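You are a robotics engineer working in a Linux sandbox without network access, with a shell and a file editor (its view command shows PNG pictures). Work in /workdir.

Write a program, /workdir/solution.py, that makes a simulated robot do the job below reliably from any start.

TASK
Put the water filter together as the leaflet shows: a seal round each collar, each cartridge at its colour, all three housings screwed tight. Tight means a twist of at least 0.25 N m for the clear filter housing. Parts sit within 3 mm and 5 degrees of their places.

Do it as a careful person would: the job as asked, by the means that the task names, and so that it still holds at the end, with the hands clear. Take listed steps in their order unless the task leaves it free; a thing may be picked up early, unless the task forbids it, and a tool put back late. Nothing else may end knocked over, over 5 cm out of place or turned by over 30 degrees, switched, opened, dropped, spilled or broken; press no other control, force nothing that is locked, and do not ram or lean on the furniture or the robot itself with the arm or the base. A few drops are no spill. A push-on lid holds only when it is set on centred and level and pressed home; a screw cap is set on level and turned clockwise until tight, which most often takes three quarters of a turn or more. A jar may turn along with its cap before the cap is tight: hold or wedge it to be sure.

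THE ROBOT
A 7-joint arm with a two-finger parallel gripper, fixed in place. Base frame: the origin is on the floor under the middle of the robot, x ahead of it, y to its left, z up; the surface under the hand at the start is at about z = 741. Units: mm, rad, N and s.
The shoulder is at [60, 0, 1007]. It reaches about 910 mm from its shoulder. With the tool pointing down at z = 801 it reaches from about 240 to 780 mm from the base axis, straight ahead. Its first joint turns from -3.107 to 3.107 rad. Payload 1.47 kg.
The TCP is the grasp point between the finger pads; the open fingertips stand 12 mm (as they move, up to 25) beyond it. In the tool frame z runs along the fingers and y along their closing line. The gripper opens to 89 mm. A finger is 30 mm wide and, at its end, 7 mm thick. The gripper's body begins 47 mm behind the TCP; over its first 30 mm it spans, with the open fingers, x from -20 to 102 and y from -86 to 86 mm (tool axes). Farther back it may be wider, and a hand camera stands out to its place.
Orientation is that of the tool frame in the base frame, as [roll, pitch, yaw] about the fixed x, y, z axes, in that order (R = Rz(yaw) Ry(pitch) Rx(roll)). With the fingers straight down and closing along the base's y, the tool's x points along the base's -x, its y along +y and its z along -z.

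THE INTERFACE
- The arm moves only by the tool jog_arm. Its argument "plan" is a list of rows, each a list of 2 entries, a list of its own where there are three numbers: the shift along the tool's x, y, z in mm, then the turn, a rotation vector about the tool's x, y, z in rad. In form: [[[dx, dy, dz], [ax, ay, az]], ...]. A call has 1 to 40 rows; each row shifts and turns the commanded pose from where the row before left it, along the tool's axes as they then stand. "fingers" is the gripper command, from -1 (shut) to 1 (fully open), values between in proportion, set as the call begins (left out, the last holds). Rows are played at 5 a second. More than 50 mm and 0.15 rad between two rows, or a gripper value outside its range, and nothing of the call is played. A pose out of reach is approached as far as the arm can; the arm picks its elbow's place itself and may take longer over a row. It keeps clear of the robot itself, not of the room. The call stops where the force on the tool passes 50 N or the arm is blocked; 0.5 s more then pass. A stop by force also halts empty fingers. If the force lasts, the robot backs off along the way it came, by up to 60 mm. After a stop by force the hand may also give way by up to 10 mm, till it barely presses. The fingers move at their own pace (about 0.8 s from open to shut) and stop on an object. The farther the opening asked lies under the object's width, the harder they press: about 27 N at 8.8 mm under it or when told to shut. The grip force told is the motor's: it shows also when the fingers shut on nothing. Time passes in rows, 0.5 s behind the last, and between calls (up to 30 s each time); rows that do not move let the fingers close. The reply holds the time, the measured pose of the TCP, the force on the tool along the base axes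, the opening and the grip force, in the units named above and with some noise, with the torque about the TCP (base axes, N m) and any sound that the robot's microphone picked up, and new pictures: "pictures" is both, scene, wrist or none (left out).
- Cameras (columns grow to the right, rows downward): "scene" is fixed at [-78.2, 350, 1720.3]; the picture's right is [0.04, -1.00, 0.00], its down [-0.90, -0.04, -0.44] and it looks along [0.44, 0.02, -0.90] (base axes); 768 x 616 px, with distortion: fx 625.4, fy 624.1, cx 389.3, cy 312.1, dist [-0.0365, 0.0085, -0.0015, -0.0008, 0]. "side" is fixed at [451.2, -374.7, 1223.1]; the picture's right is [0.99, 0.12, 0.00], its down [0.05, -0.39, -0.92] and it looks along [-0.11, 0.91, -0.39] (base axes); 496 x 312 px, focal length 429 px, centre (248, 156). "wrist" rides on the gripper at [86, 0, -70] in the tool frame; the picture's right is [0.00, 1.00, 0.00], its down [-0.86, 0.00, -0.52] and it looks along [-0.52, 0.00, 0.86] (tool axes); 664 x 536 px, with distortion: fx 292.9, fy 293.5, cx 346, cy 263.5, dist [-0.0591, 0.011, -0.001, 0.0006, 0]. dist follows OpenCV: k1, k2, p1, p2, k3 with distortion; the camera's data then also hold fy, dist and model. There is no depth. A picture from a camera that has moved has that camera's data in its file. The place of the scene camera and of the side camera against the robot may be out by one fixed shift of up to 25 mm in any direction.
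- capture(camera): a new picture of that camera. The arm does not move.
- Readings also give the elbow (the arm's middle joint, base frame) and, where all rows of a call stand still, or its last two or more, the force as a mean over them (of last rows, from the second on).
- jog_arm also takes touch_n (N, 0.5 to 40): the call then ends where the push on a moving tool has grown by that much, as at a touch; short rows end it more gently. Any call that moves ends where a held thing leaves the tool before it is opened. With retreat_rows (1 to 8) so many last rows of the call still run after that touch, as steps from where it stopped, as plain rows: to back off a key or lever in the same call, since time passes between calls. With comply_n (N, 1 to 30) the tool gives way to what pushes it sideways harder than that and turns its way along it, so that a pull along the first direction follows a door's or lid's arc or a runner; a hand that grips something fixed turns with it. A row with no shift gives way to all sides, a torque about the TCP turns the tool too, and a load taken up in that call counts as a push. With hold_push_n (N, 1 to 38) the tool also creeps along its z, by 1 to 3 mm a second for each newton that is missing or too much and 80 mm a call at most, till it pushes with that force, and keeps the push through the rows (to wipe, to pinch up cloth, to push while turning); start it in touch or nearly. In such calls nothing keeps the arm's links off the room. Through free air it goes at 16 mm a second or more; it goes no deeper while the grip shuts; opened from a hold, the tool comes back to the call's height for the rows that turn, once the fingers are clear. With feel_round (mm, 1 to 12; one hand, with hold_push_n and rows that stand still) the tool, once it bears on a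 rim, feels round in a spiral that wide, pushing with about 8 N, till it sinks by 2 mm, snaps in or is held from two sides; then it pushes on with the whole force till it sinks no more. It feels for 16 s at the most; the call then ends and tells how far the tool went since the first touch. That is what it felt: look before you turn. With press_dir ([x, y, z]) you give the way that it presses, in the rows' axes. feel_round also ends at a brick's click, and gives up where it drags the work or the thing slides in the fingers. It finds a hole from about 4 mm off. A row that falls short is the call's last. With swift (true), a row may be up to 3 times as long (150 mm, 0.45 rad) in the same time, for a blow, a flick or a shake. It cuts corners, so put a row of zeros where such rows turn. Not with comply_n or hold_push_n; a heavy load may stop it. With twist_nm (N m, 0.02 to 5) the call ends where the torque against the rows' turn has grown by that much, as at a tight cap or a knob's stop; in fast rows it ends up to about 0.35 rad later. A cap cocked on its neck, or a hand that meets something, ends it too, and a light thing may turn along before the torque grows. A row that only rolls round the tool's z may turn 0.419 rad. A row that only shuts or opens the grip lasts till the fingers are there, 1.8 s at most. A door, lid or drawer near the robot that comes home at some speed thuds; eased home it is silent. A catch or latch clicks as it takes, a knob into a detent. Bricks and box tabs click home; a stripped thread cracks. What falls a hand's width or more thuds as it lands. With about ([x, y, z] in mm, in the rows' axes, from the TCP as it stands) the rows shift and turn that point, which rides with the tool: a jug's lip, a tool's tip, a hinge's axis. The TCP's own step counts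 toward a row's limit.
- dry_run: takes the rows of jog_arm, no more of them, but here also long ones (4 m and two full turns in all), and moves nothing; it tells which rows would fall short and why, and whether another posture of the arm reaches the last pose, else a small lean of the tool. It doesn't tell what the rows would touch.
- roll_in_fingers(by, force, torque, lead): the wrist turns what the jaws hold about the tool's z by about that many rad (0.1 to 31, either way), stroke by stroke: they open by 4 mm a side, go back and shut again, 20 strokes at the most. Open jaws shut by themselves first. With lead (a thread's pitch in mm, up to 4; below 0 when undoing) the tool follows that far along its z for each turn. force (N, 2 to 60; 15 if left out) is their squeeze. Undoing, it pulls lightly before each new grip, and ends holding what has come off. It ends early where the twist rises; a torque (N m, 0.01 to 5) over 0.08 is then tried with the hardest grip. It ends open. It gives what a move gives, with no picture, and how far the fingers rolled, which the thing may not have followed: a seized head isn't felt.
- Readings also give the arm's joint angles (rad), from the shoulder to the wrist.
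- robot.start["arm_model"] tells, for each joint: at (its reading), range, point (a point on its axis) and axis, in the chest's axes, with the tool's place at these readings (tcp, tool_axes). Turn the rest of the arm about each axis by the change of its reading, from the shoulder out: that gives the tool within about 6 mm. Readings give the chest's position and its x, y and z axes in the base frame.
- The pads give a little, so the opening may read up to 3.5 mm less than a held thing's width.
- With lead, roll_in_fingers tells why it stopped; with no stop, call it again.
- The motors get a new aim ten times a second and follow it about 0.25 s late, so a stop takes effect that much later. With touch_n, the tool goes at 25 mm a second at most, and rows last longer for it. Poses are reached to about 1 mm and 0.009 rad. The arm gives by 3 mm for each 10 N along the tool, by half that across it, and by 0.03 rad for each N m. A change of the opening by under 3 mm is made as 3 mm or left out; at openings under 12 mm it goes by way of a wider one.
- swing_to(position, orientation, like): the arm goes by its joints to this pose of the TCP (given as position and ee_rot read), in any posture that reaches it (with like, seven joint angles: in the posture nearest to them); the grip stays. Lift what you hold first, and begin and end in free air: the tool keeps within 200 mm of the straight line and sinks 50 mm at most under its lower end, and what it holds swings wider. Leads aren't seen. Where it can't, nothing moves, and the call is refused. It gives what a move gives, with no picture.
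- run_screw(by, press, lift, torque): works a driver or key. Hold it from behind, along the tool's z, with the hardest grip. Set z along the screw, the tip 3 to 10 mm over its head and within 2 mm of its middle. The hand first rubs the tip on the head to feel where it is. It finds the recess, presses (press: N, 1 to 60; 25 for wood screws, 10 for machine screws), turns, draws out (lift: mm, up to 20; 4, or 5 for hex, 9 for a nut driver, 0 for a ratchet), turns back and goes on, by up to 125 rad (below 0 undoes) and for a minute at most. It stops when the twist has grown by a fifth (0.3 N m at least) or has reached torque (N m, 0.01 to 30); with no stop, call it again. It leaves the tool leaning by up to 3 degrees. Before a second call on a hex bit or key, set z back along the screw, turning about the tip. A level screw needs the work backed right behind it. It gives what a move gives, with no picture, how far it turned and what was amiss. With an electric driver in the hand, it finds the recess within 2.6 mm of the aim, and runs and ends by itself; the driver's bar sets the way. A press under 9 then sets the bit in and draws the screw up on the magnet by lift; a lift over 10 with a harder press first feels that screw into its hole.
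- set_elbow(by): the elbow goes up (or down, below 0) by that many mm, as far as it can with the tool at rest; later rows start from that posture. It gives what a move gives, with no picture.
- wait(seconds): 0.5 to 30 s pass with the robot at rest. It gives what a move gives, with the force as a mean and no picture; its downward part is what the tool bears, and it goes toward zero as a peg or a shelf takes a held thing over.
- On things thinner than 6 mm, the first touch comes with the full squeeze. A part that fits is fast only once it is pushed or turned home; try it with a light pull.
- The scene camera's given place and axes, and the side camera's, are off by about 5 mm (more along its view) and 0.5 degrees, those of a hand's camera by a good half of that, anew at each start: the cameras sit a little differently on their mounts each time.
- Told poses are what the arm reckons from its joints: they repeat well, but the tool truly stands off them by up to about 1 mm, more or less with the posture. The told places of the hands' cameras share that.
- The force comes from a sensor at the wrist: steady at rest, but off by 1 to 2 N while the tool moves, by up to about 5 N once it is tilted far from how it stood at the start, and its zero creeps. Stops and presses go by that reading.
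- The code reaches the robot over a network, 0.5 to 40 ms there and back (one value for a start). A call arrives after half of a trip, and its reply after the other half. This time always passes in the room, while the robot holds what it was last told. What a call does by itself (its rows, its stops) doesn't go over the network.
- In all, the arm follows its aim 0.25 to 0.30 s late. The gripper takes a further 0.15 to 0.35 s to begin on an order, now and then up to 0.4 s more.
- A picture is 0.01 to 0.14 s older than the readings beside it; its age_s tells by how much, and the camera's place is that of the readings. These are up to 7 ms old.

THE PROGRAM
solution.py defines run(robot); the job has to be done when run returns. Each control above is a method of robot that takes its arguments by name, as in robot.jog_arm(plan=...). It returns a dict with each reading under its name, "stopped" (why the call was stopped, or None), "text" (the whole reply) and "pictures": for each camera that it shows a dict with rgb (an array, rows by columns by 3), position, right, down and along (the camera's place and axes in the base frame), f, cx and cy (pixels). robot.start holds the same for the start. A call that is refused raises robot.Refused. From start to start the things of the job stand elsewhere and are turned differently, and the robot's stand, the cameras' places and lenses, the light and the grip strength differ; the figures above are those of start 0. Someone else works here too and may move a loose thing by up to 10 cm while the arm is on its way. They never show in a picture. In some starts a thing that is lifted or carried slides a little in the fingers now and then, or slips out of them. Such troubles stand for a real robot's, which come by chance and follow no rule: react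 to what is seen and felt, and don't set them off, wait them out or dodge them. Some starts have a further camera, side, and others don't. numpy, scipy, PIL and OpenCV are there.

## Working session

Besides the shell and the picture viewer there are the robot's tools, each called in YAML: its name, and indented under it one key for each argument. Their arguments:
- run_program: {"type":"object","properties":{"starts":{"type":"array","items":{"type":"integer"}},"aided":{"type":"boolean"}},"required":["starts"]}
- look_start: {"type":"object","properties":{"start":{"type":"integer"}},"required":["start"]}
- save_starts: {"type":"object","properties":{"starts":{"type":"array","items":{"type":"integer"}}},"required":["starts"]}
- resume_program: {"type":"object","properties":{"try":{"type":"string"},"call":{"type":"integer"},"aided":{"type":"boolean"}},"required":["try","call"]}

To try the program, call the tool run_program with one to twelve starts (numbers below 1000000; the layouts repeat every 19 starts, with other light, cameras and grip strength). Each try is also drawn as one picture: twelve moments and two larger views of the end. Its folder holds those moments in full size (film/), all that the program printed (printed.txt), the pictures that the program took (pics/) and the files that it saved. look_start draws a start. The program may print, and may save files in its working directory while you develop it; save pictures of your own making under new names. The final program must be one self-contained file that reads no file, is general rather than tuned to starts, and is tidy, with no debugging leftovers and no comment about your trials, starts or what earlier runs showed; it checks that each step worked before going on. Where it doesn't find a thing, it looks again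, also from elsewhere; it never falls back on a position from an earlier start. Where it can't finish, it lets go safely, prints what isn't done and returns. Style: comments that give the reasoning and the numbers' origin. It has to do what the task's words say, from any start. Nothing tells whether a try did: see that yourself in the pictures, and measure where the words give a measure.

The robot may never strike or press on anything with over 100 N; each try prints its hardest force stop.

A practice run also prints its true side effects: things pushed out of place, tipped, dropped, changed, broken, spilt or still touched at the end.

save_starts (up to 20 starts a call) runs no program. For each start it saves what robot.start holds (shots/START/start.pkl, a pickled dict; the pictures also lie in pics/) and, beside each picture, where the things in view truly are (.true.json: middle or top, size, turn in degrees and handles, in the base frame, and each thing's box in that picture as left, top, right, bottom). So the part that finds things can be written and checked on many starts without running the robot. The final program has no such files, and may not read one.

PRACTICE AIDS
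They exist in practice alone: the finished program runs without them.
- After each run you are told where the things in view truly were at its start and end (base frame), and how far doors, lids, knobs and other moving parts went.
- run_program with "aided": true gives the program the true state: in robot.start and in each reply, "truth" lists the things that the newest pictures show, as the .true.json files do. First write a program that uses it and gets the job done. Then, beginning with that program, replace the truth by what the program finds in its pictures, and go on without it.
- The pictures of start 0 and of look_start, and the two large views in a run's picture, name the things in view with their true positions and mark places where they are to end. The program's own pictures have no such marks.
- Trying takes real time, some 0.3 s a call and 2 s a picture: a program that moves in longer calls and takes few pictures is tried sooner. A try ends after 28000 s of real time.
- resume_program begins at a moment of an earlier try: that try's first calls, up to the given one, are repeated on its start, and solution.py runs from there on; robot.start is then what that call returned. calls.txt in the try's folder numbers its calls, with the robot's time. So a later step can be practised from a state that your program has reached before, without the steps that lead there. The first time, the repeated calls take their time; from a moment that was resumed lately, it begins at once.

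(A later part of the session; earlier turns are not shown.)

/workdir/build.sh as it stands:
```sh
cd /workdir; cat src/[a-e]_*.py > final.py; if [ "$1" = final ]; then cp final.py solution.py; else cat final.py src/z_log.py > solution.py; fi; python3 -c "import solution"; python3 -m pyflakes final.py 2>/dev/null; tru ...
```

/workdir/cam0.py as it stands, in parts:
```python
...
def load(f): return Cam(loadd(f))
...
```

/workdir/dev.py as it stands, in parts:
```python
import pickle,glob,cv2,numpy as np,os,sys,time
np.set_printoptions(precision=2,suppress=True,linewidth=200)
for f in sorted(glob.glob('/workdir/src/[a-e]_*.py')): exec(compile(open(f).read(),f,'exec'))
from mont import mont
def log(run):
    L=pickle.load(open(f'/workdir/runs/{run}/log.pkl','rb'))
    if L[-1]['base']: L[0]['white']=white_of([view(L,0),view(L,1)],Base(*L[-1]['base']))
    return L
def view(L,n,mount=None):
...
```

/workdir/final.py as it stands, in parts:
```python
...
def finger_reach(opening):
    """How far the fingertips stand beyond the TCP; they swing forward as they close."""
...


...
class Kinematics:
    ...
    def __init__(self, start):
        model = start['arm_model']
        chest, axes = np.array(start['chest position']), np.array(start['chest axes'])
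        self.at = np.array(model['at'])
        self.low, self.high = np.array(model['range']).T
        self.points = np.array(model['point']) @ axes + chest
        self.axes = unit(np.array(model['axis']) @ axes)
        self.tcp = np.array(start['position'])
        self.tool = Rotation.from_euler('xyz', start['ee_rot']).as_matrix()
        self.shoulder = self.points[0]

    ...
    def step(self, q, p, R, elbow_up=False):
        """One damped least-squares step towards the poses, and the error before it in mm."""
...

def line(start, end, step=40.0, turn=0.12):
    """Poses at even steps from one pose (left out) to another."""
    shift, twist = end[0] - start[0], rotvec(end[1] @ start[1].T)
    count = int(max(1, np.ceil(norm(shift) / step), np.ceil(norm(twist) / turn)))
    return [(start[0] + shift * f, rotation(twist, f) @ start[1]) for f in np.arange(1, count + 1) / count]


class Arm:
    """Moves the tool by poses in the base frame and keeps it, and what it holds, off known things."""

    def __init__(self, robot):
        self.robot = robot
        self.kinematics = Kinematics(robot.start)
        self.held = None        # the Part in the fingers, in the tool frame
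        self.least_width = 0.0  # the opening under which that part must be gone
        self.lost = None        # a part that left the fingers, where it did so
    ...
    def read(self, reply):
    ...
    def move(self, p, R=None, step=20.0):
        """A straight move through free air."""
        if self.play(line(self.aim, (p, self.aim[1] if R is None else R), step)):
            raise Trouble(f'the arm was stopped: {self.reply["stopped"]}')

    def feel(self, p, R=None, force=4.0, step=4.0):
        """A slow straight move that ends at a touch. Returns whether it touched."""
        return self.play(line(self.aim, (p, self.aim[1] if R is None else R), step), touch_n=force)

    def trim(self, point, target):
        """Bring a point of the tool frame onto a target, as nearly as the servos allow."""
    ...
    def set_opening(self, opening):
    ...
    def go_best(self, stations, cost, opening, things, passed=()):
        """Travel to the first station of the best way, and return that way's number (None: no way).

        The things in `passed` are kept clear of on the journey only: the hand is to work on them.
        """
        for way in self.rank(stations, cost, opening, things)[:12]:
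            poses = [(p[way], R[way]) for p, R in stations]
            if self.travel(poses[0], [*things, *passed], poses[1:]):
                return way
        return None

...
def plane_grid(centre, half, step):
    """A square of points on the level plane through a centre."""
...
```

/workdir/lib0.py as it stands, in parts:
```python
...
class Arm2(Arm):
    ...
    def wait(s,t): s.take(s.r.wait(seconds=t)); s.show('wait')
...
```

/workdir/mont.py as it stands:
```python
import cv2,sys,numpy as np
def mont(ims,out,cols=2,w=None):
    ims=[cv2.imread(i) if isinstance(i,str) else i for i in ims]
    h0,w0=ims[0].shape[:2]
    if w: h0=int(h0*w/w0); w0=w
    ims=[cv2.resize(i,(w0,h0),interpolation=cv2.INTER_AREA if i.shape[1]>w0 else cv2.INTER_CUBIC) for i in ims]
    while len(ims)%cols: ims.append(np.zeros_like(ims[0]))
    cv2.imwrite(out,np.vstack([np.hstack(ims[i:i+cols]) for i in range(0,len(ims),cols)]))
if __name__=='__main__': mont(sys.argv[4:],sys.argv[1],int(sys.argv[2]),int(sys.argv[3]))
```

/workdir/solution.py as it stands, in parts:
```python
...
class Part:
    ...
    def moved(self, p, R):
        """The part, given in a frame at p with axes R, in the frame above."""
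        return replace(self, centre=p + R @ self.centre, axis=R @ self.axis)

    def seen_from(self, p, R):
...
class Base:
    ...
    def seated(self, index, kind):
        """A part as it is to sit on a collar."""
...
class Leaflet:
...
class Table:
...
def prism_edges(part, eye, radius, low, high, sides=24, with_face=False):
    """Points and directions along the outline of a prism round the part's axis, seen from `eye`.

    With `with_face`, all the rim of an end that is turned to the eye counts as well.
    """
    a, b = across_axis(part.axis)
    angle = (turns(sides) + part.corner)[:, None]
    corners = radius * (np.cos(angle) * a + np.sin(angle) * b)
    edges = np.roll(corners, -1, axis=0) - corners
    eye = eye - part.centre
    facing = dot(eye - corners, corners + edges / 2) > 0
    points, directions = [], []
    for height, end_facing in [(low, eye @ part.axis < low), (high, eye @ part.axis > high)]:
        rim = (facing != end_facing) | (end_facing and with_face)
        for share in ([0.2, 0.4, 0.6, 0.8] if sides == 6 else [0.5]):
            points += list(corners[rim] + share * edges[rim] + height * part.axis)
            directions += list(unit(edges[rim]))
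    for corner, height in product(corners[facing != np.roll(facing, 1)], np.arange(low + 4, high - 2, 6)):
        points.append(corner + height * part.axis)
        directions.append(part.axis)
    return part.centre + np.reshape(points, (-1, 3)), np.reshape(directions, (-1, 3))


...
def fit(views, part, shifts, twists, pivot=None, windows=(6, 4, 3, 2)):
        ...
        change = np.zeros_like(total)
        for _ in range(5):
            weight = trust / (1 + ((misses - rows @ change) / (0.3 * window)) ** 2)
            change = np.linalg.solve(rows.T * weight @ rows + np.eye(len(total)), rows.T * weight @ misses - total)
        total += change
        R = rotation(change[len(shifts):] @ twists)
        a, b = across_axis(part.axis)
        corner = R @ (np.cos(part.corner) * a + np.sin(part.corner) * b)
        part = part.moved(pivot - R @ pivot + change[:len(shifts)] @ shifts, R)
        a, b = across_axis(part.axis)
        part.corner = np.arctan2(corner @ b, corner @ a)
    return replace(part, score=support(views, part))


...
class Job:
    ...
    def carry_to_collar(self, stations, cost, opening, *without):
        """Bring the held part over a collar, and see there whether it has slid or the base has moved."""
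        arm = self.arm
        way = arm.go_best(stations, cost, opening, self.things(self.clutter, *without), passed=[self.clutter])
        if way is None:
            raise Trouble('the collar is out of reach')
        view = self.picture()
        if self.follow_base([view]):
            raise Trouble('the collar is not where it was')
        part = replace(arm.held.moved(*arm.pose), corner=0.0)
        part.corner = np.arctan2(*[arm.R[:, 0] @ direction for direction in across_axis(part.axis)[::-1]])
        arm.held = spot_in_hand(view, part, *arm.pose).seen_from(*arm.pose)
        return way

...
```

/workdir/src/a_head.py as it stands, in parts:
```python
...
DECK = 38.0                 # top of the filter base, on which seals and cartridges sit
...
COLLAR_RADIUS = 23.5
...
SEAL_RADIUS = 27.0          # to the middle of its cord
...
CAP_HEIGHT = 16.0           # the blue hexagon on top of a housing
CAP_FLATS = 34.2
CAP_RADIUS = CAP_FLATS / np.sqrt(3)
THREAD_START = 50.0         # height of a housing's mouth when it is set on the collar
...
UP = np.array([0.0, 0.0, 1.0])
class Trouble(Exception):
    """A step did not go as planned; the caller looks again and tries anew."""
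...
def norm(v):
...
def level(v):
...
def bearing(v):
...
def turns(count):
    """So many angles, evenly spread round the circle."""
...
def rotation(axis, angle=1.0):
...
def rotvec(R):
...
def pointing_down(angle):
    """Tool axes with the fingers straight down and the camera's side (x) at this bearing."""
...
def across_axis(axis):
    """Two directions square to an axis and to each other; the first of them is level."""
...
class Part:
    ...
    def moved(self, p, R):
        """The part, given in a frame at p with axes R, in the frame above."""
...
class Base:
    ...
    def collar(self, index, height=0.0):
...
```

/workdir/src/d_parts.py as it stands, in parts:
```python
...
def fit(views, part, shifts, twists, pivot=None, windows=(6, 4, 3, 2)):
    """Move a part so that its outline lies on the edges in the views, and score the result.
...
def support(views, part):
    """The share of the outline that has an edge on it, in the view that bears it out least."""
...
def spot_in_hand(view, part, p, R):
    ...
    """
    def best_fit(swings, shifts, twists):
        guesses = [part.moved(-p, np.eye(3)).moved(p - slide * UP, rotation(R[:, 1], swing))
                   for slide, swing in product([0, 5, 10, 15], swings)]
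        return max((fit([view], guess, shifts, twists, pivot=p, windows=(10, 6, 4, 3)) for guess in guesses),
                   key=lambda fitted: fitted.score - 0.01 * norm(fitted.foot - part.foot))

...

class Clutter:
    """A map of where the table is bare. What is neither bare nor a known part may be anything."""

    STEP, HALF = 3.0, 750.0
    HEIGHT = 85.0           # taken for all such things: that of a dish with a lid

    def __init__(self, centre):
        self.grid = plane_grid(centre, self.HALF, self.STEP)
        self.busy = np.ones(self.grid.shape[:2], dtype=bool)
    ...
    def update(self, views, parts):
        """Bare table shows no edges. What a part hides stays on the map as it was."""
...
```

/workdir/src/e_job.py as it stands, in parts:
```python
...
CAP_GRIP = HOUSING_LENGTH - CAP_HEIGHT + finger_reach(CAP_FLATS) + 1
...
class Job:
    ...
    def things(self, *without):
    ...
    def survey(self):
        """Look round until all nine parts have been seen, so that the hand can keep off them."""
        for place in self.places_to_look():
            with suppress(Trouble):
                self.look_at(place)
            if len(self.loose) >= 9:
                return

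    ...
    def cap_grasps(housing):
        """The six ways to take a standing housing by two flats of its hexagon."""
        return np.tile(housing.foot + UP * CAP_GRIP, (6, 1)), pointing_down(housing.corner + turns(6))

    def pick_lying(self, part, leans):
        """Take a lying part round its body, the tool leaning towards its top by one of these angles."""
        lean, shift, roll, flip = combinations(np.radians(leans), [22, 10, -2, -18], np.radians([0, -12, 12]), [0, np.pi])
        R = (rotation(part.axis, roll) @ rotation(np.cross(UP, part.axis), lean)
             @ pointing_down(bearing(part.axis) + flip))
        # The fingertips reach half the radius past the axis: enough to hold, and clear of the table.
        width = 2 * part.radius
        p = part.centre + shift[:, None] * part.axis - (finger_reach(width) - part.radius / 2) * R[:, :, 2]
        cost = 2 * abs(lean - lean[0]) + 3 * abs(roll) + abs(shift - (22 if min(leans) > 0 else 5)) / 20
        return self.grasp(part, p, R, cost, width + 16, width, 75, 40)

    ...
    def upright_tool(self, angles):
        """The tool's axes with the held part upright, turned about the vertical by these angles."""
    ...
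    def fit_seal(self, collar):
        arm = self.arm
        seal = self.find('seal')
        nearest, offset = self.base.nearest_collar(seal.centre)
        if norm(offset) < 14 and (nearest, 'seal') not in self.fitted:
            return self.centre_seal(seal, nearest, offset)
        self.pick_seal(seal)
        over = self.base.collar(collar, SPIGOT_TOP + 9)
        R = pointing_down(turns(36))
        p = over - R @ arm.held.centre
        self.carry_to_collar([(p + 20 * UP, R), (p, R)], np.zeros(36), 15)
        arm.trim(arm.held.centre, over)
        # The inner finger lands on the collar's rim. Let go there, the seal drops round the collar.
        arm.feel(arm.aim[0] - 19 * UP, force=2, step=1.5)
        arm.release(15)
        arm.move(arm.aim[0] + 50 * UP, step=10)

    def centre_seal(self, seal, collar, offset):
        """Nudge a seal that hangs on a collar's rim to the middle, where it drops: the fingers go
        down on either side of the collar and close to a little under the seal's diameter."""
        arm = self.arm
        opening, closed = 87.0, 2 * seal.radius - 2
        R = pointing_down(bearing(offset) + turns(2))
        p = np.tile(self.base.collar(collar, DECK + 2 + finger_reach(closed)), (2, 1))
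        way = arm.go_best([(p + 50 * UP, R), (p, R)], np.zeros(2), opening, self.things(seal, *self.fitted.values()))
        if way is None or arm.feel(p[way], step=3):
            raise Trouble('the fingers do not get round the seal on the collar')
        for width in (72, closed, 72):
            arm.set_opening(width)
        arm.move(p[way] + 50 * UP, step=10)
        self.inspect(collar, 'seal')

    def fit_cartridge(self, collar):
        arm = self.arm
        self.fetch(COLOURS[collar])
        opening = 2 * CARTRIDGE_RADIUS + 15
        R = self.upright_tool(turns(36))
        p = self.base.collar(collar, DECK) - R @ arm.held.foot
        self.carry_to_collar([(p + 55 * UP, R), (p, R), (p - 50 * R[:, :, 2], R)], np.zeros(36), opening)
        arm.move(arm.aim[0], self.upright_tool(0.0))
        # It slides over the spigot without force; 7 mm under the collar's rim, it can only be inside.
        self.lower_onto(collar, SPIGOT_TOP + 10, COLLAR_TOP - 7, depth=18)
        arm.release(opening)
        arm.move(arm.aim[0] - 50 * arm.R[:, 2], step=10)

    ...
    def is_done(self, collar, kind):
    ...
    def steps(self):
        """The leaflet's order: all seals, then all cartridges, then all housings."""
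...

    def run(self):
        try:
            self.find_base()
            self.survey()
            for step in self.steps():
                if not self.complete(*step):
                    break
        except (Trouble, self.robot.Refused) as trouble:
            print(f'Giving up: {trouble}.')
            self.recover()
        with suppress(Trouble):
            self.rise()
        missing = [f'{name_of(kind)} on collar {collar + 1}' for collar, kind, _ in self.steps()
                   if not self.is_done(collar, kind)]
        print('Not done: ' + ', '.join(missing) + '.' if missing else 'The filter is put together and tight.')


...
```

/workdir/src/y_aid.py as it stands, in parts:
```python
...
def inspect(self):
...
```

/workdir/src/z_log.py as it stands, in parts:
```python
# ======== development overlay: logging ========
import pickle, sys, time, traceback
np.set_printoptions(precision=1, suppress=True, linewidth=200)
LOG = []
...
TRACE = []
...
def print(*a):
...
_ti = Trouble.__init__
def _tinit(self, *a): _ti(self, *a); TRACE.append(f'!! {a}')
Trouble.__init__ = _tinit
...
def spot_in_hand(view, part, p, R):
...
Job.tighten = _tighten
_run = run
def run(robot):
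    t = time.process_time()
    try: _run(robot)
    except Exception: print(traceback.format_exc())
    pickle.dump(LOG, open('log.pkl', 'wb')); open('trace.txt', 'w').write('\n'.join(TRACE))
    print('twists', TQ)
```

View /workdir/v/a.png

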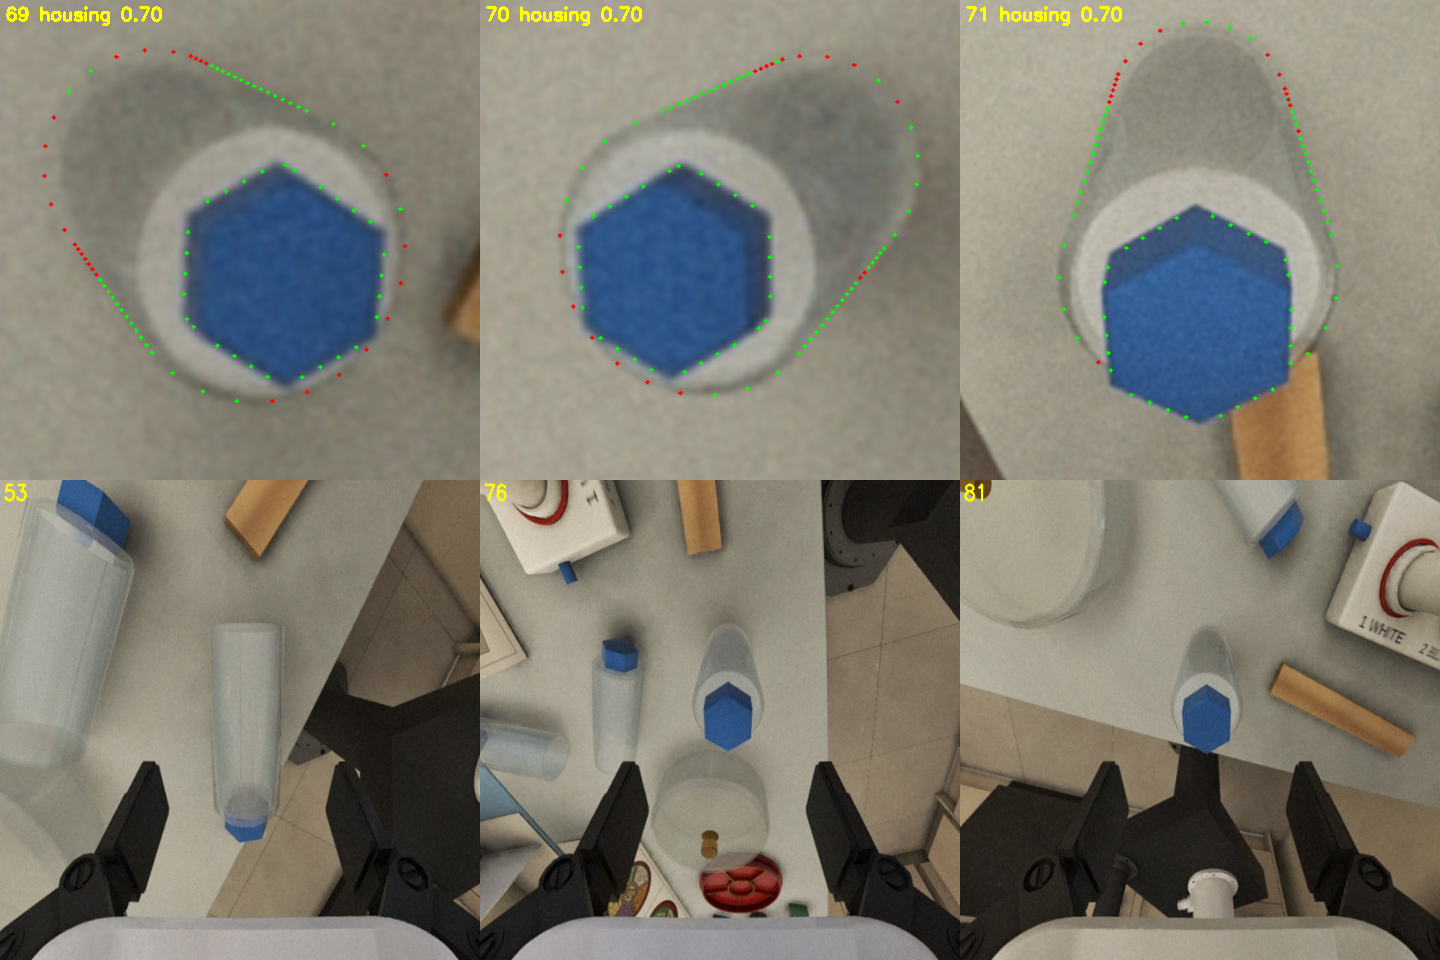

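```bash
cd /workdir && ls runs/016_start13; grep -n -E "PIC (5[3-9]|6)|w3[3-9]" runs/016_start13/trace.txt | cut -c1-150 | tail -40; python3 - <<'EOF'
from t3 import *
L=log('016_start13')
print([(i,e['by'][0]) for i,e in enumerate(L) if e['by'][0]!='view_of' and i>50])
for n in (56,57): print(L[n]['pose'],L[n]['opening'],[t for t in L[n]['truth'] if 'housing' in t['name']])
EOF
python3 dev.py 2 600 016_start13 56 57
```

```text
calls.txt
film
film.png
log.pkl
pics
printed.txt
solution.py
trace.txt
223:349.9 play<move<trim<fit_housing<run n1 {} p[499.6 398.3 955.9] e[ 0.3 -1.5 -0.6] F[-0.1, 0.1, -1.1] T0.01 w35.0 q[ 0.5  0.4  0.2  1.5 -0.1  1.2 -
224:350.7 play<move<trim<fit_housing<run n1 {} p[499.7 397.4 955.5] e[ 0.5 -2.  -1. ] F[0.1, 0.0, -1.4] T0.0 w35.0 q[ 0.5  0.4  0.2  1.5 -0.1  1.2 -2.
225:352.9 play<feel<fit_housing<run<run n14 {'touch_n': 5} p[499.  396.9 946.6] e[-0.2 -2.5 10.1] F[-2.0, -2.0, 0.0] T0.02 w35.0 q[ 0.5  0.4  0.2  1.5
227:360.2 screw<fit_housing<run<run<run n34 {'hold_push_n': 5, 'twist_nm': 0.35000000000000003} p[498.7 398.2 944.3] e[-0.3  1.3 -2.3] F[-4.9, -0.9, 4
235:375.5 set_opening<screw<fit_housing<run<run n2 {'fingers': -1.0} p[498.7 397.1 944.4] e[ 1.4 -1.1 -3. ] F[-0.1, -0.1, 0.0] T0.0 w35.0 q[ 0.4  0.5 
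236:383.5 screw<fit_housing<run<run<run n37 {'hold_push_n': 5, 'twist_nm': 0.35000000000000003} p[498.5 398.  941.9] e[ 1.2 -0.2 -5.5] F[-2.0, -0.4, 5
244:398.8 set_opening<screw<fit_housing<run<run n2 {'fingers': -1.0} p[497.9 397.5 941.8] e[-0.1 -0.5 -3.4] F[-1.3, -1.4, 0.3] T0.01 w34.6 q[ 0.5  0.5
245:405.3 screw<fit_housing<run<run<run n30 {'hold_push_n': 5, 'twist_nm': 0.35000000000000003} p[498.  397.1 939.8] e[ 0.  -0.9 -5.4] F[-2.5, -2.6, 4
254:421.0 set_opening<screw<fit_housing<run<run n2 {'fingers': -1.0} p[497.5 397.3 940.8] e[-0.4  0.1 -3.1] F[-0.1, -1.3, 0.4] T0.0 w34.6 q[ 0.3  0.5 
255:424.2 screw<fit_housing<run<run<run n37 {'hold_push_n': 5, 'twist_nm': 0.35000000000000003} p[497.8 397.6 939.8] e[-0.1  0.4 -4.1] F[1.0, -0.8, 0.
261:PIC 58 ['view_of', 'stereo', 'inspect', 'run']
263:PIC 59 ['view_of', 'stereo', 'inspect', 'run']
265:PIC 60 ['view_of', 'stereo', 'look_at', 'find']
267:PIC 61 ['view_of', 'stereo', 'look_at', 'find']
269:PIC 62 ['confirm', 'approach', 'grasp', 'pick_lying']
282:PIC 63 ['view_of', 'stereo', 'look_at', 'find']
284:PIC 64 ['view_of', 'stereo', 'look_at', 'find']
286:PIC 65 ['confirm', 'approach', 'grasp', 'pick_housing']
290:483.5 set_opening<take<grasp<pick_housing<fetch n2 {'fingers': -1.0} p[352.  470.7 896.8] e[ 0.  -0.3 -0.5] F[0.0, 0.1, 0.0] T0.01 w34.6 q[ 0.8  0
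291:484.7 play<move<grasp<pick_housing<fetch n3 {} p[351.9 470.9 922.3] e[-0.1 -0.1 -0. ] F[-0.1, 0.0, -1.2] T-0.01 w34.6 q[ 0.8  0.3  0.3  1.8 -0.1  
292:489.8 play<travel<go_best<fit_housing<run n22 {} p[ 559.6  337.7 1067.7] e[ 0.4 -0.1  1.2] F[0.0, 0.0, -0.9] T0.0 w34.6 q[ 0.4  0.5  0.2  1.1 -0.1
293:PIC 66 ['check_before_fitting', 'fit_housing', 'run', 'run']
295:490.6 play<move<trim<fit_housing<run n1 {} p[ 558.5  337.  1049.8] e[ 0.6 -0.2 -0.5] F[-0.4, -0.1, -0.9] T-0.01 w34.6 q[ 0.4  0.5  0.2  1.2 -0.1  
296:491.3 play<move<trim<fit_housing<run n1 {} p[ 558.1  338.3 1052. ] e[0.2 0.7 0.5] F[-0.1, 0.1, -1.2] T-0.01 w34.6 q[ 0.4  0.5  0.2  1.2 -0.1  1.5 
297:492.1 play<move<trim<fit_housing<run n1 {} p[ 558.7  337.2 1051.1] e[ 0.5  0.2 -0. ] F[-0.2, 0.0, -1.2] T0.0 w34.6 q[ 0.4  0.5  0.2  1.2 -0.1  1.5
298:496.6 play<feel<fit_housing<run<run n20 {'touch_n': 4.0} p[559.2 338.7 954.6] e[-0.   0.9 -0.9] F[0.0, 0.1, -1.2] T0.0 w34.6 q[ 0.4  0.5  0.2  1.5
299:497.4 play<move<trim<fit_housing<run n1 {} p[559.1 338.6 955.2] e[ 0.4  1.5 -0.9] F[0.0, 0.0, -1.1] T0.0 w34.6 q[ 0.4  0.5  0.2  1.4 -0.1  1.2 -1.
300:498.2 play<move<trim<fit_housing<run n1 {} p[558.3 338.2 956. ] e[-0.1  1.8 -0.3] F[-0.1, 0.0, -1.1] T0.0 w34.6 q[ 0.4  0.5  0.2  1.5 -0.1  1.2 -1
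301:498.9 play<move<trim<fit_housing<run n1 {} p[558.7 337.4 955.3] e[ 0.1  1.5 -0.7] F[-0.2, 0.1, -1.2] T0.0 w34.6 q[ 0.4  0.5  0.2  1.5 -0.1  1.2 -1
302:501.6 play<feel<fit_housing<run<run n14 {'touch_n': 5} p[558.6 337.8 946.3] e[-0.   1.9 10.3] F[0.1, 0.3, 0.2] T0.03 w34.6 q[ 0.4  0.5  0.2  1.5 -
304:508.8 screw<fit_housing<run<run<run n33 {'hold_push_n': 5, 'twist_nm': 0.35000000000000003} p[558.7 337.8 944. ] e[ 0.1  0.  -2.3] F[-1.9, -0.6, 5
311:523.5 set_opening<screw<fit_housing<run<run n2 {'fingers': -1.0} p[558.7 338.  944.4] e[ 0.1 -0.5 -2.3] F[-0.3, -1.3, 0.4] T-0.02 w34.6 q[ 0.3  0.
312:531.4 screw<fit_housing<run<run<run n37 {'hold_push_n': 5, 'twist_nm': 0.35000000000000003} p[558.9 337.7 941.8] e[ 0.3 -0.8 -4.9] F[-1.7, -1.0, 3
319:545.8 set_opening<screw<fit_housing<run<run n2 {'fingers': -1.0} p[558.4 338.  941.4] e[-0.7  0.2 -3.5] F[-0.5, -0.2, 0.0] T0.0 w35.0 q[ 0.3  0.5 
320:552.3 screw<fit_housing<run<run<run n30 {'hold_push_n': 5, 'twist_nm': 0.35000000000000003} p[558.6 337.4 939.3] e[-0.5 -0.4 -5.6] F[-5.6, -3.0, 6
329:568.2 set_opening<screw<fit_housing<run<run n2 {'fingers': -1.0} p[559.1 337.9 939.6] e[ 0.3  0.3 -3.5] F[-0.7, -1.0, -0.2] T-0.01 w34.6 q[ 0.2  0
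330:571.7 screw<fit_housing<run<run<run n37 {'hold_push_n': 5, 'twist_nm': 0.35000000000000003} p[558.8 337.8 938.5] e[ 0.   0.2 -4.6] F[-0.2, 0.1, 0.
336:PIC 67 ['view_of', 'stereo', 'inspect', 'run']
338:PIC 68 ['view_of', 'stereo', 'inspect', 'run']
340:PIC 69 ['view_of', 'stereo', 'look_at', 'find']
[(53, 'confirm'), (56, 'confirm'), (57, 'check_before_fitting'), (62, 'confirm'), (65, 'confirm'), (66, 'check_before_fitting'), (71, 'confirm'), (74, 'confirm'), (77, 'confirm'), (80, 'confirm')]
(array([287.1, 395. , 947.3]), array([[ 0.86,  0.51,  0.  ],
       [ 0.51, -0.86, -0.  ],
       [ 0.  ,  0.  , -1.  ]])) 88.9 [{'name': 'clear filter housing', 'centre': [288.0, 396.0, 819.0], 'size': [58.0, 58.0, 139.0], 'yaw': 151.0, 'tilt': 0, 'foot_top_z': [749.0, 888.0]}, {'name': 'clear filter housing', 'centre': [323.0, 500.0, 778.0], 'size': [58.0, 58.0, 139.0], 'yaw': -37.0, 'tilt': 90, 'foot_top_z': [749.0, 807.0]}, {'name': 'clear filter housing', 'centre': [512.0, 690.0, 778.0], 'size': [58.0, 58.0, 139.0], 'yaw': 19.0, 'tilt': 90, 'foot_top_z': [749.0, 807.0]}]
(array([ 498.7,  397.2, 1067.6]), array([[-0.97,  0.25, -0.  ],
       [ 0.25,  0.97, -0.  ],
       [ 0.  , -0.  , -1.  ]])) 35.0 [{'name': 'clear filter housing', 'centre': [498.0, 397.0, 989.0], 'size': [58.0, 58.0, 139.0], 'yaw': -74.0, 'tilt': 0, 'foot_top_z': [920.0, 1059.0]}, {'name': 'clear filter housing', 'centre': [323.0, 500.0, 778.0], 'size': [58.0, 58.0, 139.0], 'yaw': -37.0, 'tilt': 90, 'foot_top_z': [749.0, 807.0]}, {'name': 'clear filter housing', 'centre': [512.0, 690.0, 778.0], 'size': [58.0, 58.0, 139.0], 'yaw': 19.0, 'tilt': 90, 'foot_top_z': [749.0, 807.0]}]
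```

View /workdir/v/a.png

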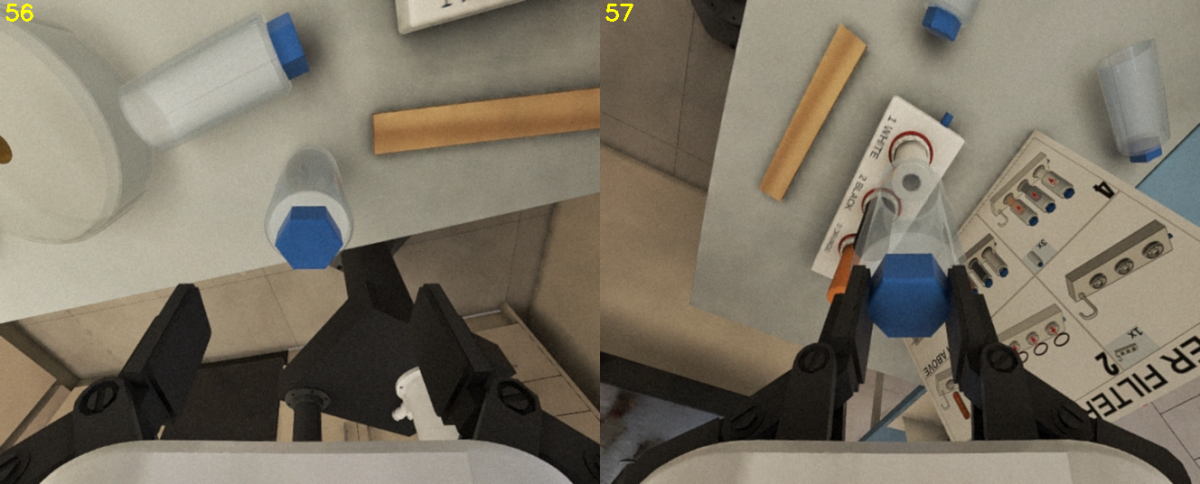

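```bash
cd /workdir && rm src/y_aid.py && cat > ed.py <<'EOF'
def sub(f,a,b):
    p=f'/workdir/src/{f}.py';s=open(p).read()
    assert s.count(a)==1,(f,s.count(a),a[:60]);open(p,'w').write(s.replace(a,b))
def between(f,a,b,new):
    p=f'/workdir/src/{f}.py';s=open(p).read()
    assert s.count(a)==1,(f,s.count(a),a[:60]);i=s.index(a);j=s.index(b,i+len(a));open(p,'w').write(s[:i]+new+s[j:])
EOF
cat > e1.py <<'EOF'
from ed import *
sub('a_head','CAP_FLATS = 34.2','CAP_FLATS = 34.8')
between('b_arm','def line(start, end','class Arm:','''def part_way(start, end, share):
    return start[0] + (end[0] - start[0]) * share, rotation(rotvec(end[1] @ start[1].T), share) @ start[1]


def line(start, end, step=40.0, turn=0.12):
    """Poses at even steps from one pose (left out) to another."""
    count = np.ceil(max(1, norm(end[0] - start[0]) / step, norm(rotvec(end[1] @ start[1].T)) / turn))
    return [part_way(start, end, share) for share in np.arange(1, count + 1) / count]


''')
sub('b_arm','''                    raise Trouble(f'the arm was stopped: {self.reply["stopped"]}')
                return True
''','''                    raise Trouble(f'the arm was stopped: {self.reply["stopped"]}')
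                # Rows are relative, so small errors add up; in free air the reading puts that right.
                self.aim = part_way(self.aim, self.pose, 0.5)
                return True
''')
sub('b_arm','things)[:12]:','things)[:30]:')
sub('e_job','''        """The six ways to take a standing housing by two flats of its hexagon."""
        return np.tile(housing.foot + UP * CAP_GRIP, (6, 1)), pointing_down(housing.corner + turns(6))
''','''        """The six ways to take a standing housing by its hexagon.

        As the opening shows, the grip is narrowest, and so steadiest, across the corners that are seen.
        """
        return np.tile(housing.foot + UP * CAP_GRIP, (6, 1)), pointing_down(housing.corner + np.pi / 2 + turns(6))
''')
sub('e_job','''        cost = 2 * abs(lean - lean[0]) + 3 * abs(roll) + abs(shift - (22 if min(leans) > 0 else 5)) / 20
''','''        # With the camera on the side of the part's top, it is above the hand when the part is stood up.
        cost = 2 * abs(lean - lean[0]) + 3 * abs(roll)
        cost += abs(shift - 22) / 20 + flip if min(leans) > 0 else abs(shift - 5) / 20
''')
sub('e_job','return self.centre_seal(seal, nearest, offset)','return self.settle_seal(seal, nearest, offset)')
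sub('e_job','''        arm.trim(arm.held.centre, over)
''','''        if arm.held.moved(*arm.pose).tilt > np.radians(5):
            arm.move(arm.aim[0], self.upright_tool(0.0))
        arm.trim(arm.held.centre, over)
''')
between('e_job','    def centre_seal(','    def fit_cartridge','''    def settle_seal(self, seal, collar, offset):
        """Bring down a seal that has caught on its collar, with a finger on either side of it."""
        arm = self.arm
        off_centre = norm(offset) > 2
        R = pointing_down(bearing(offset if off_centre else seal.axis) + np.pi / 2 + turns(2))
        middle = self.base.collar(collar, DECK + finger_reach(2 * SEAL_RADIUS))
        stations = [(np.tile(middle + height * UP, (2, 1)), R) for height in (45, 2)]
        if arm.go_best(stations, np.zeros(2), arm.opening, self.things(seal, *self.fitted.values())) is None:
            raise Trouble('the seal on the collar is out of reach')
        if off_centre:
            # Closing to just under the seal's diameter pushes it to the middle.
            arm.feel(middle + 2 * UP, step=3)
            for opening in (72, 2 * seal.radius - 1, 66):
                arm.set_opening(opening)
        # Then the fingers, 2 mm clear of the collar, wipe it down to the deck.
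        arm.trim(np.zeros(3), middle + 26 * UP)
        arm.set_opening(2 * COLLAR_RADIUS + 4)
        arm.feel(arm.aim[0] - 26 * UP, force=6, step=1.5)
        arm.move(middle + 50 * UP, step=10)
        if collar != self.next_step()[0]:
            self.inspect(collar, 'seal')

''')
sub('e_job','''    def run(self):
        try:''','''    def next_step(self):
        return next((step for step in self.steps() if not self.is_done(*step[:2])), None)

    def run(self):
        try:''')
sub('z_log','_run = run\n','''def freeze(o):
    if isinstance(o, View): return None
    if isinstance(o, (Part, Base, Leaflet, Table, Clutter, Kinematics, Arm, Job)):
        return {'__c': type(o).__name__, **{k: freeze(v) for k, v in o.__dict__.items() if k not in ('robot', 'reply', 'grid', 'room')}}
    if isinstance(o, dict): return {k: freeze(v) for k, v in o.items()}
    if isinstance(o, list): return [freeze(v) for v in o]
    if isinstance(o, (set, np.ndarray)): return o.copy()
    return o
def thaw(o):
    if isinstance(o, dict):
        d = {k: thaw(v) for k, v in o.items() if k != '__c'}
        if '__c' not in o: return d
        x = object.__new__(globals()[o['__c']]); x.__dict__.update(d)
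        if o['__c'] == 'Job' and x.clutter:
            x.clutter.grid = plane_grid(x.c0, Clutter.HALF, Clutter.STEP); x.clutter.update([], [])
        return x
    if isinstance(o, list): return [thaw(v) for v in o]
    return o
STATES = []
JOB = []
_ji = Job.__init__
def _jinit(self, robot): _ji(self, robot); JOB.append(self)
Job.__init__ = _jinit
def snap(why):
    if JOB and len(STATES) < 60:
        j = JOB[-1]
        if j.clutter: j.c0 = (j.clutter.grid[0, 0] + j.clutter.grid[-1, -1]) / 2
        STATES.append((why, j.arm.reply['time'], zlib.compress(pickle.dumps(freeze(j))))); TRACE.append(f'STATE {len(STATES) - 1}')
_cp = Job.complete
def _complete(self, *a): snap(a[:2]); return _cp(self, *a)
Job.complete = _complete
_run = run
''')
sub('z_log','import pickle, sys,','import zlib, pickle, sys,')
sub('z_log',"TRACE.append(f'!! {a}')","TRACE.append(f'!! {a}'); snap(a)")
sub('z_log',"pickle.dump(LOG, open('log.pkl', 'wb'));","pickle.dump(LOG, open('log.pkl', 'wb')); pickle.dump(STATES, open('states.pkl', 'wb'));")
EOF
python3 e1.py && bash build.sh
cat > t6.py <<'EOF'
from t3 import *
for run in ['016_start3','016_start6','016_start13','017_start3','017_start6','017_start13']:
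    L=log(run)
    for n,e in enumerate(L):
        if e.get('held') and e['held'][0]=='seal' :
            p,R=e['pose'];part=Part(*e['held']).moved(p,R)
            t=min(e['truth'],key=lambda t:norm(t['centre']-part.centre))
            print(run,n,e['opening'],e['held'][1],R.T@(t['centre']-p),t['tilt'])
EOF
python3 t6.py; grep -n "135.4\|137.3\|146.7" runs/017_start6/calls.txt | cut -c1-100; head -3 runs/017_start6/calls.txt | cut -c1-150
```

```text
016_start3 20 8.4 [-0.41 24.12 24.06] [ 0.08 24.87 24.34] 1
016_start3 26 8.4 [ 0.19 24.56 23.64] [ 0.1  24.58 24.41] 0
016_start3 32 8.4 [  0.53 -24.52  23.79] [ -0.45 -24.13  24.76] 1
016_start6 18 8.4 [ 0.33 24.41 24.59] [ 0.1  24.77 24.26] 0
016_start6 24 8.4 [-0.06 24.46 24.26] [-0.03 25.16 24.24] 1
016_start6 30 8.1 [ -0.73 -24.06  24.41] [ -0.58 -24.67  24.14] 0
016_start13 18 8.0 [  0.16 -24.81  24.11] [ -0.29 -23.66  23.46] 0
016_start13 24 8.0 [ -0.03 -24.86  24.16] [ -0.19 -24.96  23.24] 0
016_start13 30 8.4 [-0.2  24.8  23.96] [-0.04 25.56 23.38] 0
017_start3 20 8.4 [ 0.08 24.29 23.63] [ 0.21 24.51 23.66] 0
017_start3 26 7.7 [ 0.47 24.8  24.4 ] [-0.12 24.24 23.89] 0
017_start3 32 3.5 [  0.33 -24.62  24.  ] [ 10.76 -25.71  29.99] 16
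017_start6 18 8.4 [-0.24 24.5  24.32] [ 0.05 24.55 24.21] 0
017_start6 24 7.6 [  0.57 -23.73  24.14] [  0.66 -24.34  23.89] 0
017_start13 18 8.4 [-0.25 24.89 23.28] [ 0.66 24.16 23.77] 0
017_start13 24 8.4 [  0.01 -25.06  23.85] [  0.56 -24.59  23.81] 0
017_start13 30 8.4 [  0.4  -24.8   23.89] [  0.11 -25.17  23.49] 1
77:77 135.4 s jog_arm
78:78 137.3 s jog_arm
85:85 146.7 s jog_arm
86:86 146.7 s capture
1 4.8 s jog_arm
2 7.0 s jog_arm
3 7.0 s capture
```

```bash
cd /workdir && cat > e1.py <<'EOF'
from ed import *
between('d_parts','    def best_fit(swings, shifts, twists):','class Clutter','''    def best_fit(asides, swings, shifts, twists):
        guesses = [part.moved(-p, np.eye(3)).moved(p - slide * UP + aside * R[:, 0], rotation(R[:, 1], swing))
                   for slide, aside, swing in product([0, 5, 10, 15], asides, swings)]
        return max((fit([view], guess, shifts, twists, pivot=p, windows=(10, 6, 4, 3)) for guess in guesses),
                   key=lambda fitted: fitted.score - 0.01 * norm(fitted.foot - part.foot))

    slid = best_fit([0], [0], np.diag([0.2, 0.2, 4]), [])
    shifts = [3 * R[:, 0], R[:, 1], 4 * R[:, 2]]
    if part.kind == 'seal':     # it is pinched in one place only, and can go much farther
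        swung = best_fit([0, -6, 6, -12, 12], [0, -0.25, 0.25], shifts, 0.2 * R.T[:2])
    else:
        swung = best_fit([0], [0, -0.08, 0.08], shifts, 0.06 * R[:, 1])
    if swung.score > max(0.6, slid.score + 0.15):
        return swung
    return replace(part, centre=level(part.centre) + UP * slid.centre[2]) if slid.score > 0.5 else part


''')
EOF
python3 e1.py; cat > t6.py <<'EOF'
from t3 import *
ims=[]
for run in sys.argv[1:]:
    L=log(run)
    for n,e in enumerate(L):
        if e.get('held') :
            p,R=e['pose'];part=Part(*e['held']).moved(p,R);v=view(L,n);v.last_row=v.middle[1]+.66*v.focal[1]
            part.corner=np.arctan2(*[R[:,1]@d for d in across_axis(part.axis)[::-1]])
            t=min(e['truth'],key=lambda t:norm(t['centre']-part.centre));t0=time.time()
            g=spot_in_hand(v,part,p,R)
            print(run,n,part.kind,'err',R.T@(g.centre-t['centre']),'true',R.T@(t['centre']-part.centre),t['tilt'],round(np.degrees(g.tilt)),'%.2f %.2f %.1fs'%(support([v],part),support([v],g),time.time()-t0))
EOF
python3 t6.py 016_start13 016_start3 017_start3
```

```text
016_start13 18 seal err [ 0.45 -1.15 -0.37] true [-0.45  1.15 -0.65] 0 0 0.81 0.85 0.7s
016_start13 24 seal err [0.16 0.1  0.29] true [-0.16 -0.1  -0.92] 0 0 0.88 0.88 0.7s
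016_start13 30 seal err [-0.16 -0.76  0.07] true [ 0.16  0.76 -0.58] 0 0 0.88 0.88 0.7s
016_start13 36 white err [0.13 1.06 1.85] true [-0.13 -1.06 -0.7 ] 0 0 0.73 0.81 0.2s
016_start13 42 black err [-0.05 -0.71  1.88] true [ 0.05  0.7  -0.7 ] 0 0 0.60 0.56 0.2s
016_start13 48 orange err [-0.94  0.8   1.86] true [ 0.68 -0.8  -0.67] 0 0 0.74 0.79 0.2s
016_start13 57 housing err [0.43 0.06 1.09] true [-0.44 -0.05  0.5 ] 0 0 0.65 0.85 0.2s
016_start13 66 housing err [0.24 0.15 1.42] true [-0.24 -0.16 -0.1 ] 1 0 0.68 0.81 0.2s
016_start3 20 seal err [-0.49 -0.74 -1.05] true [0.49 0.74 0.28] 1 0 0.88 0.88 0.7s
016_start3 26 seal err [ 0.08 -0.03 -0.95] true [-0.08  0.03  0.77] 0 1 0.88 0.88 0.7s
016_start3 32 seal err [ 0.98 -0.39 -1.7 ] true [-0.98  0.39  0.97] 1 0 0.83 0.88 0.7s
016_start3 38 white err [0.52 0.42 1.41] true [-0.53 -0.41  0.  ] 0 0 0.52 0.56 0.2s
016_start3 44 black err [-0.45  0.28  1.3 ] true [ 0.44 -0.28 -0.2 ] 0 0 0.44 0.44 0.2s
016_start3 50 orange err [ 1.43 -0.82 -3.34] true [-1.86  0.82  4.32] 0 0 0.70 0.78 0.2s
017_start3 20 seal err [-0.13 -0.22 -0.78] true [0.13 0.22 0.03] 0 0 0.85 0.88 0.7s
017_start3 26 seal err [ 0.59  0.57 -0.71] true [-0.6  -0.57 -0.51] 0 1 0.54 0.81 0.7s
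017_start3 32 seal err [ 0.29 -0.41 -1.1 ] true [10.43 -1.09  5.99] 16 16 0.04 0.81 0.7s
```

```bash
cd /workdir && cat > e1.py <<'EOF'
from ed import *
sub('e_job','''        part = replace(arm.held.moved(*arm.pose), corner=0.0)
        part.corner = np.arctan2(*[arm.R[:, 0] @ direction for direction in across_axis(part.axis)[::-1]])
        arm.held = spot_in_hand(view, part, *arm.pose).seen_from(*arm.pose)
''','''        arm.held = spot_in_hand(view, arm.held.moved(*arm.pose), *arm.pose).seen_from(*arm.pose)
''')
sub('a_head','''        return replace(self, centre=p + R @ self.centre, axis=R @ self.axis)
''','''        corner = R @ ([np.cos(self.corner), np.sin(self.corner)] @ np.array(across_axis(self.axis)))
        return replace(self, centre=p + R @ self.centre, axis=R @ self.axis,
                       corner=bearing(across_axis(R @ self.axis) @ corner))
''')
sub('d_parts','''        a, b = across_axis(part.axis)
        corner = R @ (np.cos(part.corner) * a + np.sin(part.corner) * b)
        part = part.moved(pivot - R @ pivot + change[:len(shifts)] @ shifts, R)
        a, b = across_axis(part.axis)
        part.corner = np.arctan2(corner @ b, corner @ a)
''','''        part = part.moved(pivot - R @ pivot + change[:len(shifts)] @ shifts, R)
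''')
EOF
python3 e1.py; cat > mkres.py <<'EOF'
import sys,pickle,base64,os
os.system('bash /workdir/build.sh')
run,st,code=sys.argv[1:4]
if st.startswith('p'):
    e=pickle.load(open(f'runs/{run}/log.pkl','rb'))[int(st[1:])];e={k:e[k] for k in ('mount','base','leaflet','loose','fitted')}
    init=f'''e = pickle.loads(base64.b64decode({base64.b64encode(pickle.dumps(e))!r}))
    j = Job(robot); j.mount = e['mount']; j.base = Base(*e['base']); j.table = Table(j.base.centre[2]); j.leaflet = Leaflet(**e['leaflet'])
    j.clutter = Clutter(j.base.centre); j.loose = [Part(**p) for p in e['loose']]; j.fitted = {{k: j.base.seated(*k) for k in e['fitted']}}
    j.on_table = [p.centre for p in j.loose]'''
else:
    s=pickle.load(open(f'runs/{run}/states.pkl','rb'))[int(st)];print(s[:2]);os.system(f'grep " {s[1]} s" runs/{run}/calls.txt')
    init=f'''j = thaw(pickle.loads(zlib.decompress(base64.b64decode({base64.b64encode(s[2])!r}))))
    j.robot = j.arm.robot = robot; j.arm.read(robot.start if 'position' in robot.start else robot.wait(seconds=0.5)); JOB.append(j)'''
open('solution.py','a').write(f'''
import base64
def _run(robot):
    {init}
    arm = j.arm
'''+''.join('    '+l+'\n' for l in code.split('\n')))
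EOF
python3 mkres.py 017_start6 p24 "j.complete(1,'seal',j.fit_seal)"
```

```text
(no output)
```

resume_program:
  try: "017_start6"
  call: 77
  aided: true

```text
start 6: the program ran to its end; ended at 336 s after 15 calls; force stops 0; side effects: none; picture: runs/018_start6/film.png
truly, at the start (base frame, mm): water filter base middle [563.0, 410.0, 797.0], turned 147.0 degrees; red seal ring middle [354.0, 352.0, 748.0], turned -34.0 degrees; white filter cartridge middle [557.0, 151.0, 789.0], turned -42.0 degrees; red seal ring middle [424.0, 304.0, 748.0], turned -34.0 degrees; black filter cartridge middle [648.0, 51.0, 789.0], turned -15.0 degrees; red seal ring middle [494.0, 256.0, 748.0], turned -34.0 degrees; orange filter cartridge middle [747.0, 216.0, 789.0], turned 96.0 degrees; clear filter housing middle [252.0, 409.0, 763.0], turned -122.0 degrees; clear filter housing middle [291.0, 548.0, 763.0], turned -20.0 degrees; clear filter housing middle [387.0, 681.0, 763.0], turned 30.0 degrees; seal rest middle [424.0, 304.0, 740.0], turned -34.0 degrees; clear sweets lid middle [132.0, 698.0, 775.0], turned -41.0 degrees
truly, at the end (base frame, mm): water filter base middle [563.0, 410.0, 797.0], turned 147.0 degrees; red seal ring middle [653.0, 351.0, 774.0], turned 116.0 degrees; white filter cartridge middle [557.0, 151.0, 789.0], turned -42.0 degrees; red seal ring middle [582.0, 399.0, 782.0], turned 132.0 degrees; black filter cartridge middle [648.0, 51.0, 789.0], turned -15.0 degrees; red seal ring middle [494.0, 256.0, 748.0], turned -34.0 degrees; orange filter cartridge middle [747.0, 216.0, 789.0], turned 96.0 degrees; clear filter housing middle [252.0, 409.0, 763.0], turned -122.0 degrees; clear filter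 housing middle [291.0, 548.0, 763.0], turned -20.0 degrees; clear filter housing middle [387.0, 681.0, 763.0], turned 30.0 degrees; water filter leaflet middle [675.0, 580.0, 867.0], turned -41.0 degrees; seal rest middle [424.0, 304.0, 740.0], turned -34.0 degrees
[0] Collar 2, seal: no loose seal is to be seen.
[0] Collar 2, seal: no loose seal is to be seen.
[0] Collar 2, seal: no loose seal is to be seen.
[0] Collar 2, seal: no loose seal is to be seen.
[0] Collar 2, seal: no loose seal is to be seen.
[0] Collar 2, seal: no loose seal is to be seen.
[0] Collar 2, seal: no loose seal is to be seen.
[0] twists []
```

```bash
cd /workdir && head -8 runs/018_start6/trace.txt | cut -c1-200; grep '!!' runs/018_start6/trace.txt | sort | uniq -c; python3 - <<'EOF'
import pickle,zlib,numpy as np
np.set_printoptions(precision=2,suppress=True)
s=pickle.load(open('runs/018_start6/states.pkl','rb'))[0];d=pickle.loads(zlib.decompress(s[2]));print(d['arm']['q'],d['arm']['kinematics']['at'],d['arm']['kinematics']['tcp'])
print(pickle.load(open('shots/6/start.pkl','rb'))['arm_model'],pickle.load(open('shots/6/start.pkl','rb'))['position'])
EOF
```

```text
STATE 0
137.3 set_opening<view_of<stereo<look_at<find n2 {'fingers': 1.0} p[559.5 388.  863.2] e[0.  0.1 0.2] F[-0.1, 0.0, 0.3] T0.0 w88.8 q[ 0.9  0.7 -0.3  1.4  0.2  1.1  1.6]  
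!! ('the camera cannot be brought to where it should look',)
STATE 1
!! ('the camera cannot be brought to where it should look',)
STATE 2
!! ('the camera cannot be brought to where it should look',)
STATE 3
      7 !! ('no loose seal is to be seen',)
      3 !! ('the arm fell short of its aim',)
     70 !! ('the camera cannot be brought to where it should look',)
[ 0.9   0.67 -0.33  1.43  0.23  1.07  1.58] [ 1.14  0.1   0.01  1.85 -0.    1.19 -1.98] [559.5 387.9 863. ]
{'at': [1.14249, 0.10018, 0.01466, 1.85284, -0.0014, 1.18839, -1.98426], 'range': [[-3.05433, 3.05433], [-2.02458, 2.05949], [-3.05433, 3.05433], [-0.05236, 3.15905], [-3.05433, 3.05433], [-1.65806, 3.10669], [-3.05433, 3.05433]], 'point': [[60.0, 0.0, 0.0], [60.0, 0.0, 0.0], [72.2, 26.7, 291.5], [93.2, 74.5, 286.3], [232.4, 392.0, 230.4], [232.4, 392.0, 230.4], [262.9, 461.6, 133.4]], 'axis': [[0.0, 0.0, 1.0], [-0.9097, 0.4153, 0.0], [0.0415, 0.091, 0.995], [-0.9157, 0.402, 0.0015], [0.3725, 0.8498, -0.373], [-0.9159, 0.4015, 0.0003], [-0.0002, 0.0002, -1.0]], 'slides': [False, False, False, False, False, False, False], 'tcp': [262.9, 461.6, -16.4], 'tool_axes': [[-1.0, -0.0004, 0.0002], [-0.0004, 1.0, 0.0002], [-0.0002, 0.0002, -1.0]]} [263.0, 461.6, 990.7]
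```

```bash
cd /workdir && cat > e1.py <<'EOF'
from ed import *
sub('b_arm','''        self.tcp = np.array(start['position'])
        self.tool = Rotation.from_euler('xyz', start['ee_rot']).as_matrix()
''','''        self.tcp = np.array(model['tcp']) @ axes + chest
        self.tool = (np.array(model['tool_axes']) @ axes).T
''')
sub('e_job','''        with suppress(Trouble):
            arm.feel(arm.aim[0] - 60 * arm.R[:, 2], force=10, step=5)
''','''        with suppress(Trouble):
            if arm.p[2] < self.table.z + THREAD_START + CAP_GRIP + 30:
                arm.feel(arm.aim[0] - 60 * arm.R[:, 2], force=10, step=5)
''')
EOF
python3 e1.py; python3 mkres.py 017_start6 p24 "j.arm.lost=j.base.seated(1,'seal');j.complete(1,'seal',j.fit_seal)"
```

```text
(no output)
```

resume_program:
  try: "017_start6"
  call: 77
  aided: true

```text
start 6: the program ran to its end; ended at 164 s after 17 calls; force stops 0; side effects: none; picture: runs/019_start6/film.png
truly, at the start (base frame, mm): water filter base middle [563.0, 410.0, 797.0], turned 147.0 degrees; red seal ring middle [354.0, 352.0, 748.0], turned -34.0 degrees; white filter cartridge middle [557.0, 151.0, 789.0], turned -42.0 degrees; red seal ring middle [424.0, 304.0, 748.0], turned -34.0 degrees; black filter cartridge middle [648.0, 51.0, 789.0], turned -15.0 degrees; red seal ring middle [494.0, 256.0, 748.0], turned -34.0 degrees; orange filter cartridge middle [747.0, 216.0, 789.0], turned 96.0 degrees; clear filter housing middle [252.0, 409.0, 763.0], turned -122.0 degrees; clear filter housing middle [291.0, 548.0, 763.0], turned -20.0 degrees; clear filter housing middle [387.0, 681.0, 763.0], turned 30.0 degrees; seal rest middle [424.0, 304.0, 740.0], turned -34.0 degrees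; clear sweets lid middle [132.0, 698.0, 775.0], turned -41.0 degrees
truly, at the end (base frame, mm): water filter base middle [563.0, 410.0, 797.0], turned 147.0 degrees; red seal ring middle [653.0, 351.0, 774.0], turned 116.0 degrees; white filter cartridge middle [557.0, 151.0, 789.0], turned -42.0 degrees; red seal ring middle [581.0, 397.0, 774.0], turned 132.0 degrees; black filter cartridge middle [648.0, 51.0, 789.0], turned -15.0 degrees; red seal ring middle [494.0, 256.0, 748.0], turned -34.0 degrees; orange filter cartridge middle [747.0, 216.0, 789.0], turned 96.0 degrees; clear filter housing middle [252.0, 409.0, 763.0], turned -122.0 degrees; clear filter housing middle [291.0, 548.0, 763.0], turned -20.0 degrees; clear filter housing middle [387.0, 681.0, 763.0], turned 30.0 degrees; water filter leaflet middle [675.0, 580.0, 867.0], turned -41.0 degrees; seal rest middle [424.0, 304.0, 740.0], turned -34.0 degrees
[4] twists []
```

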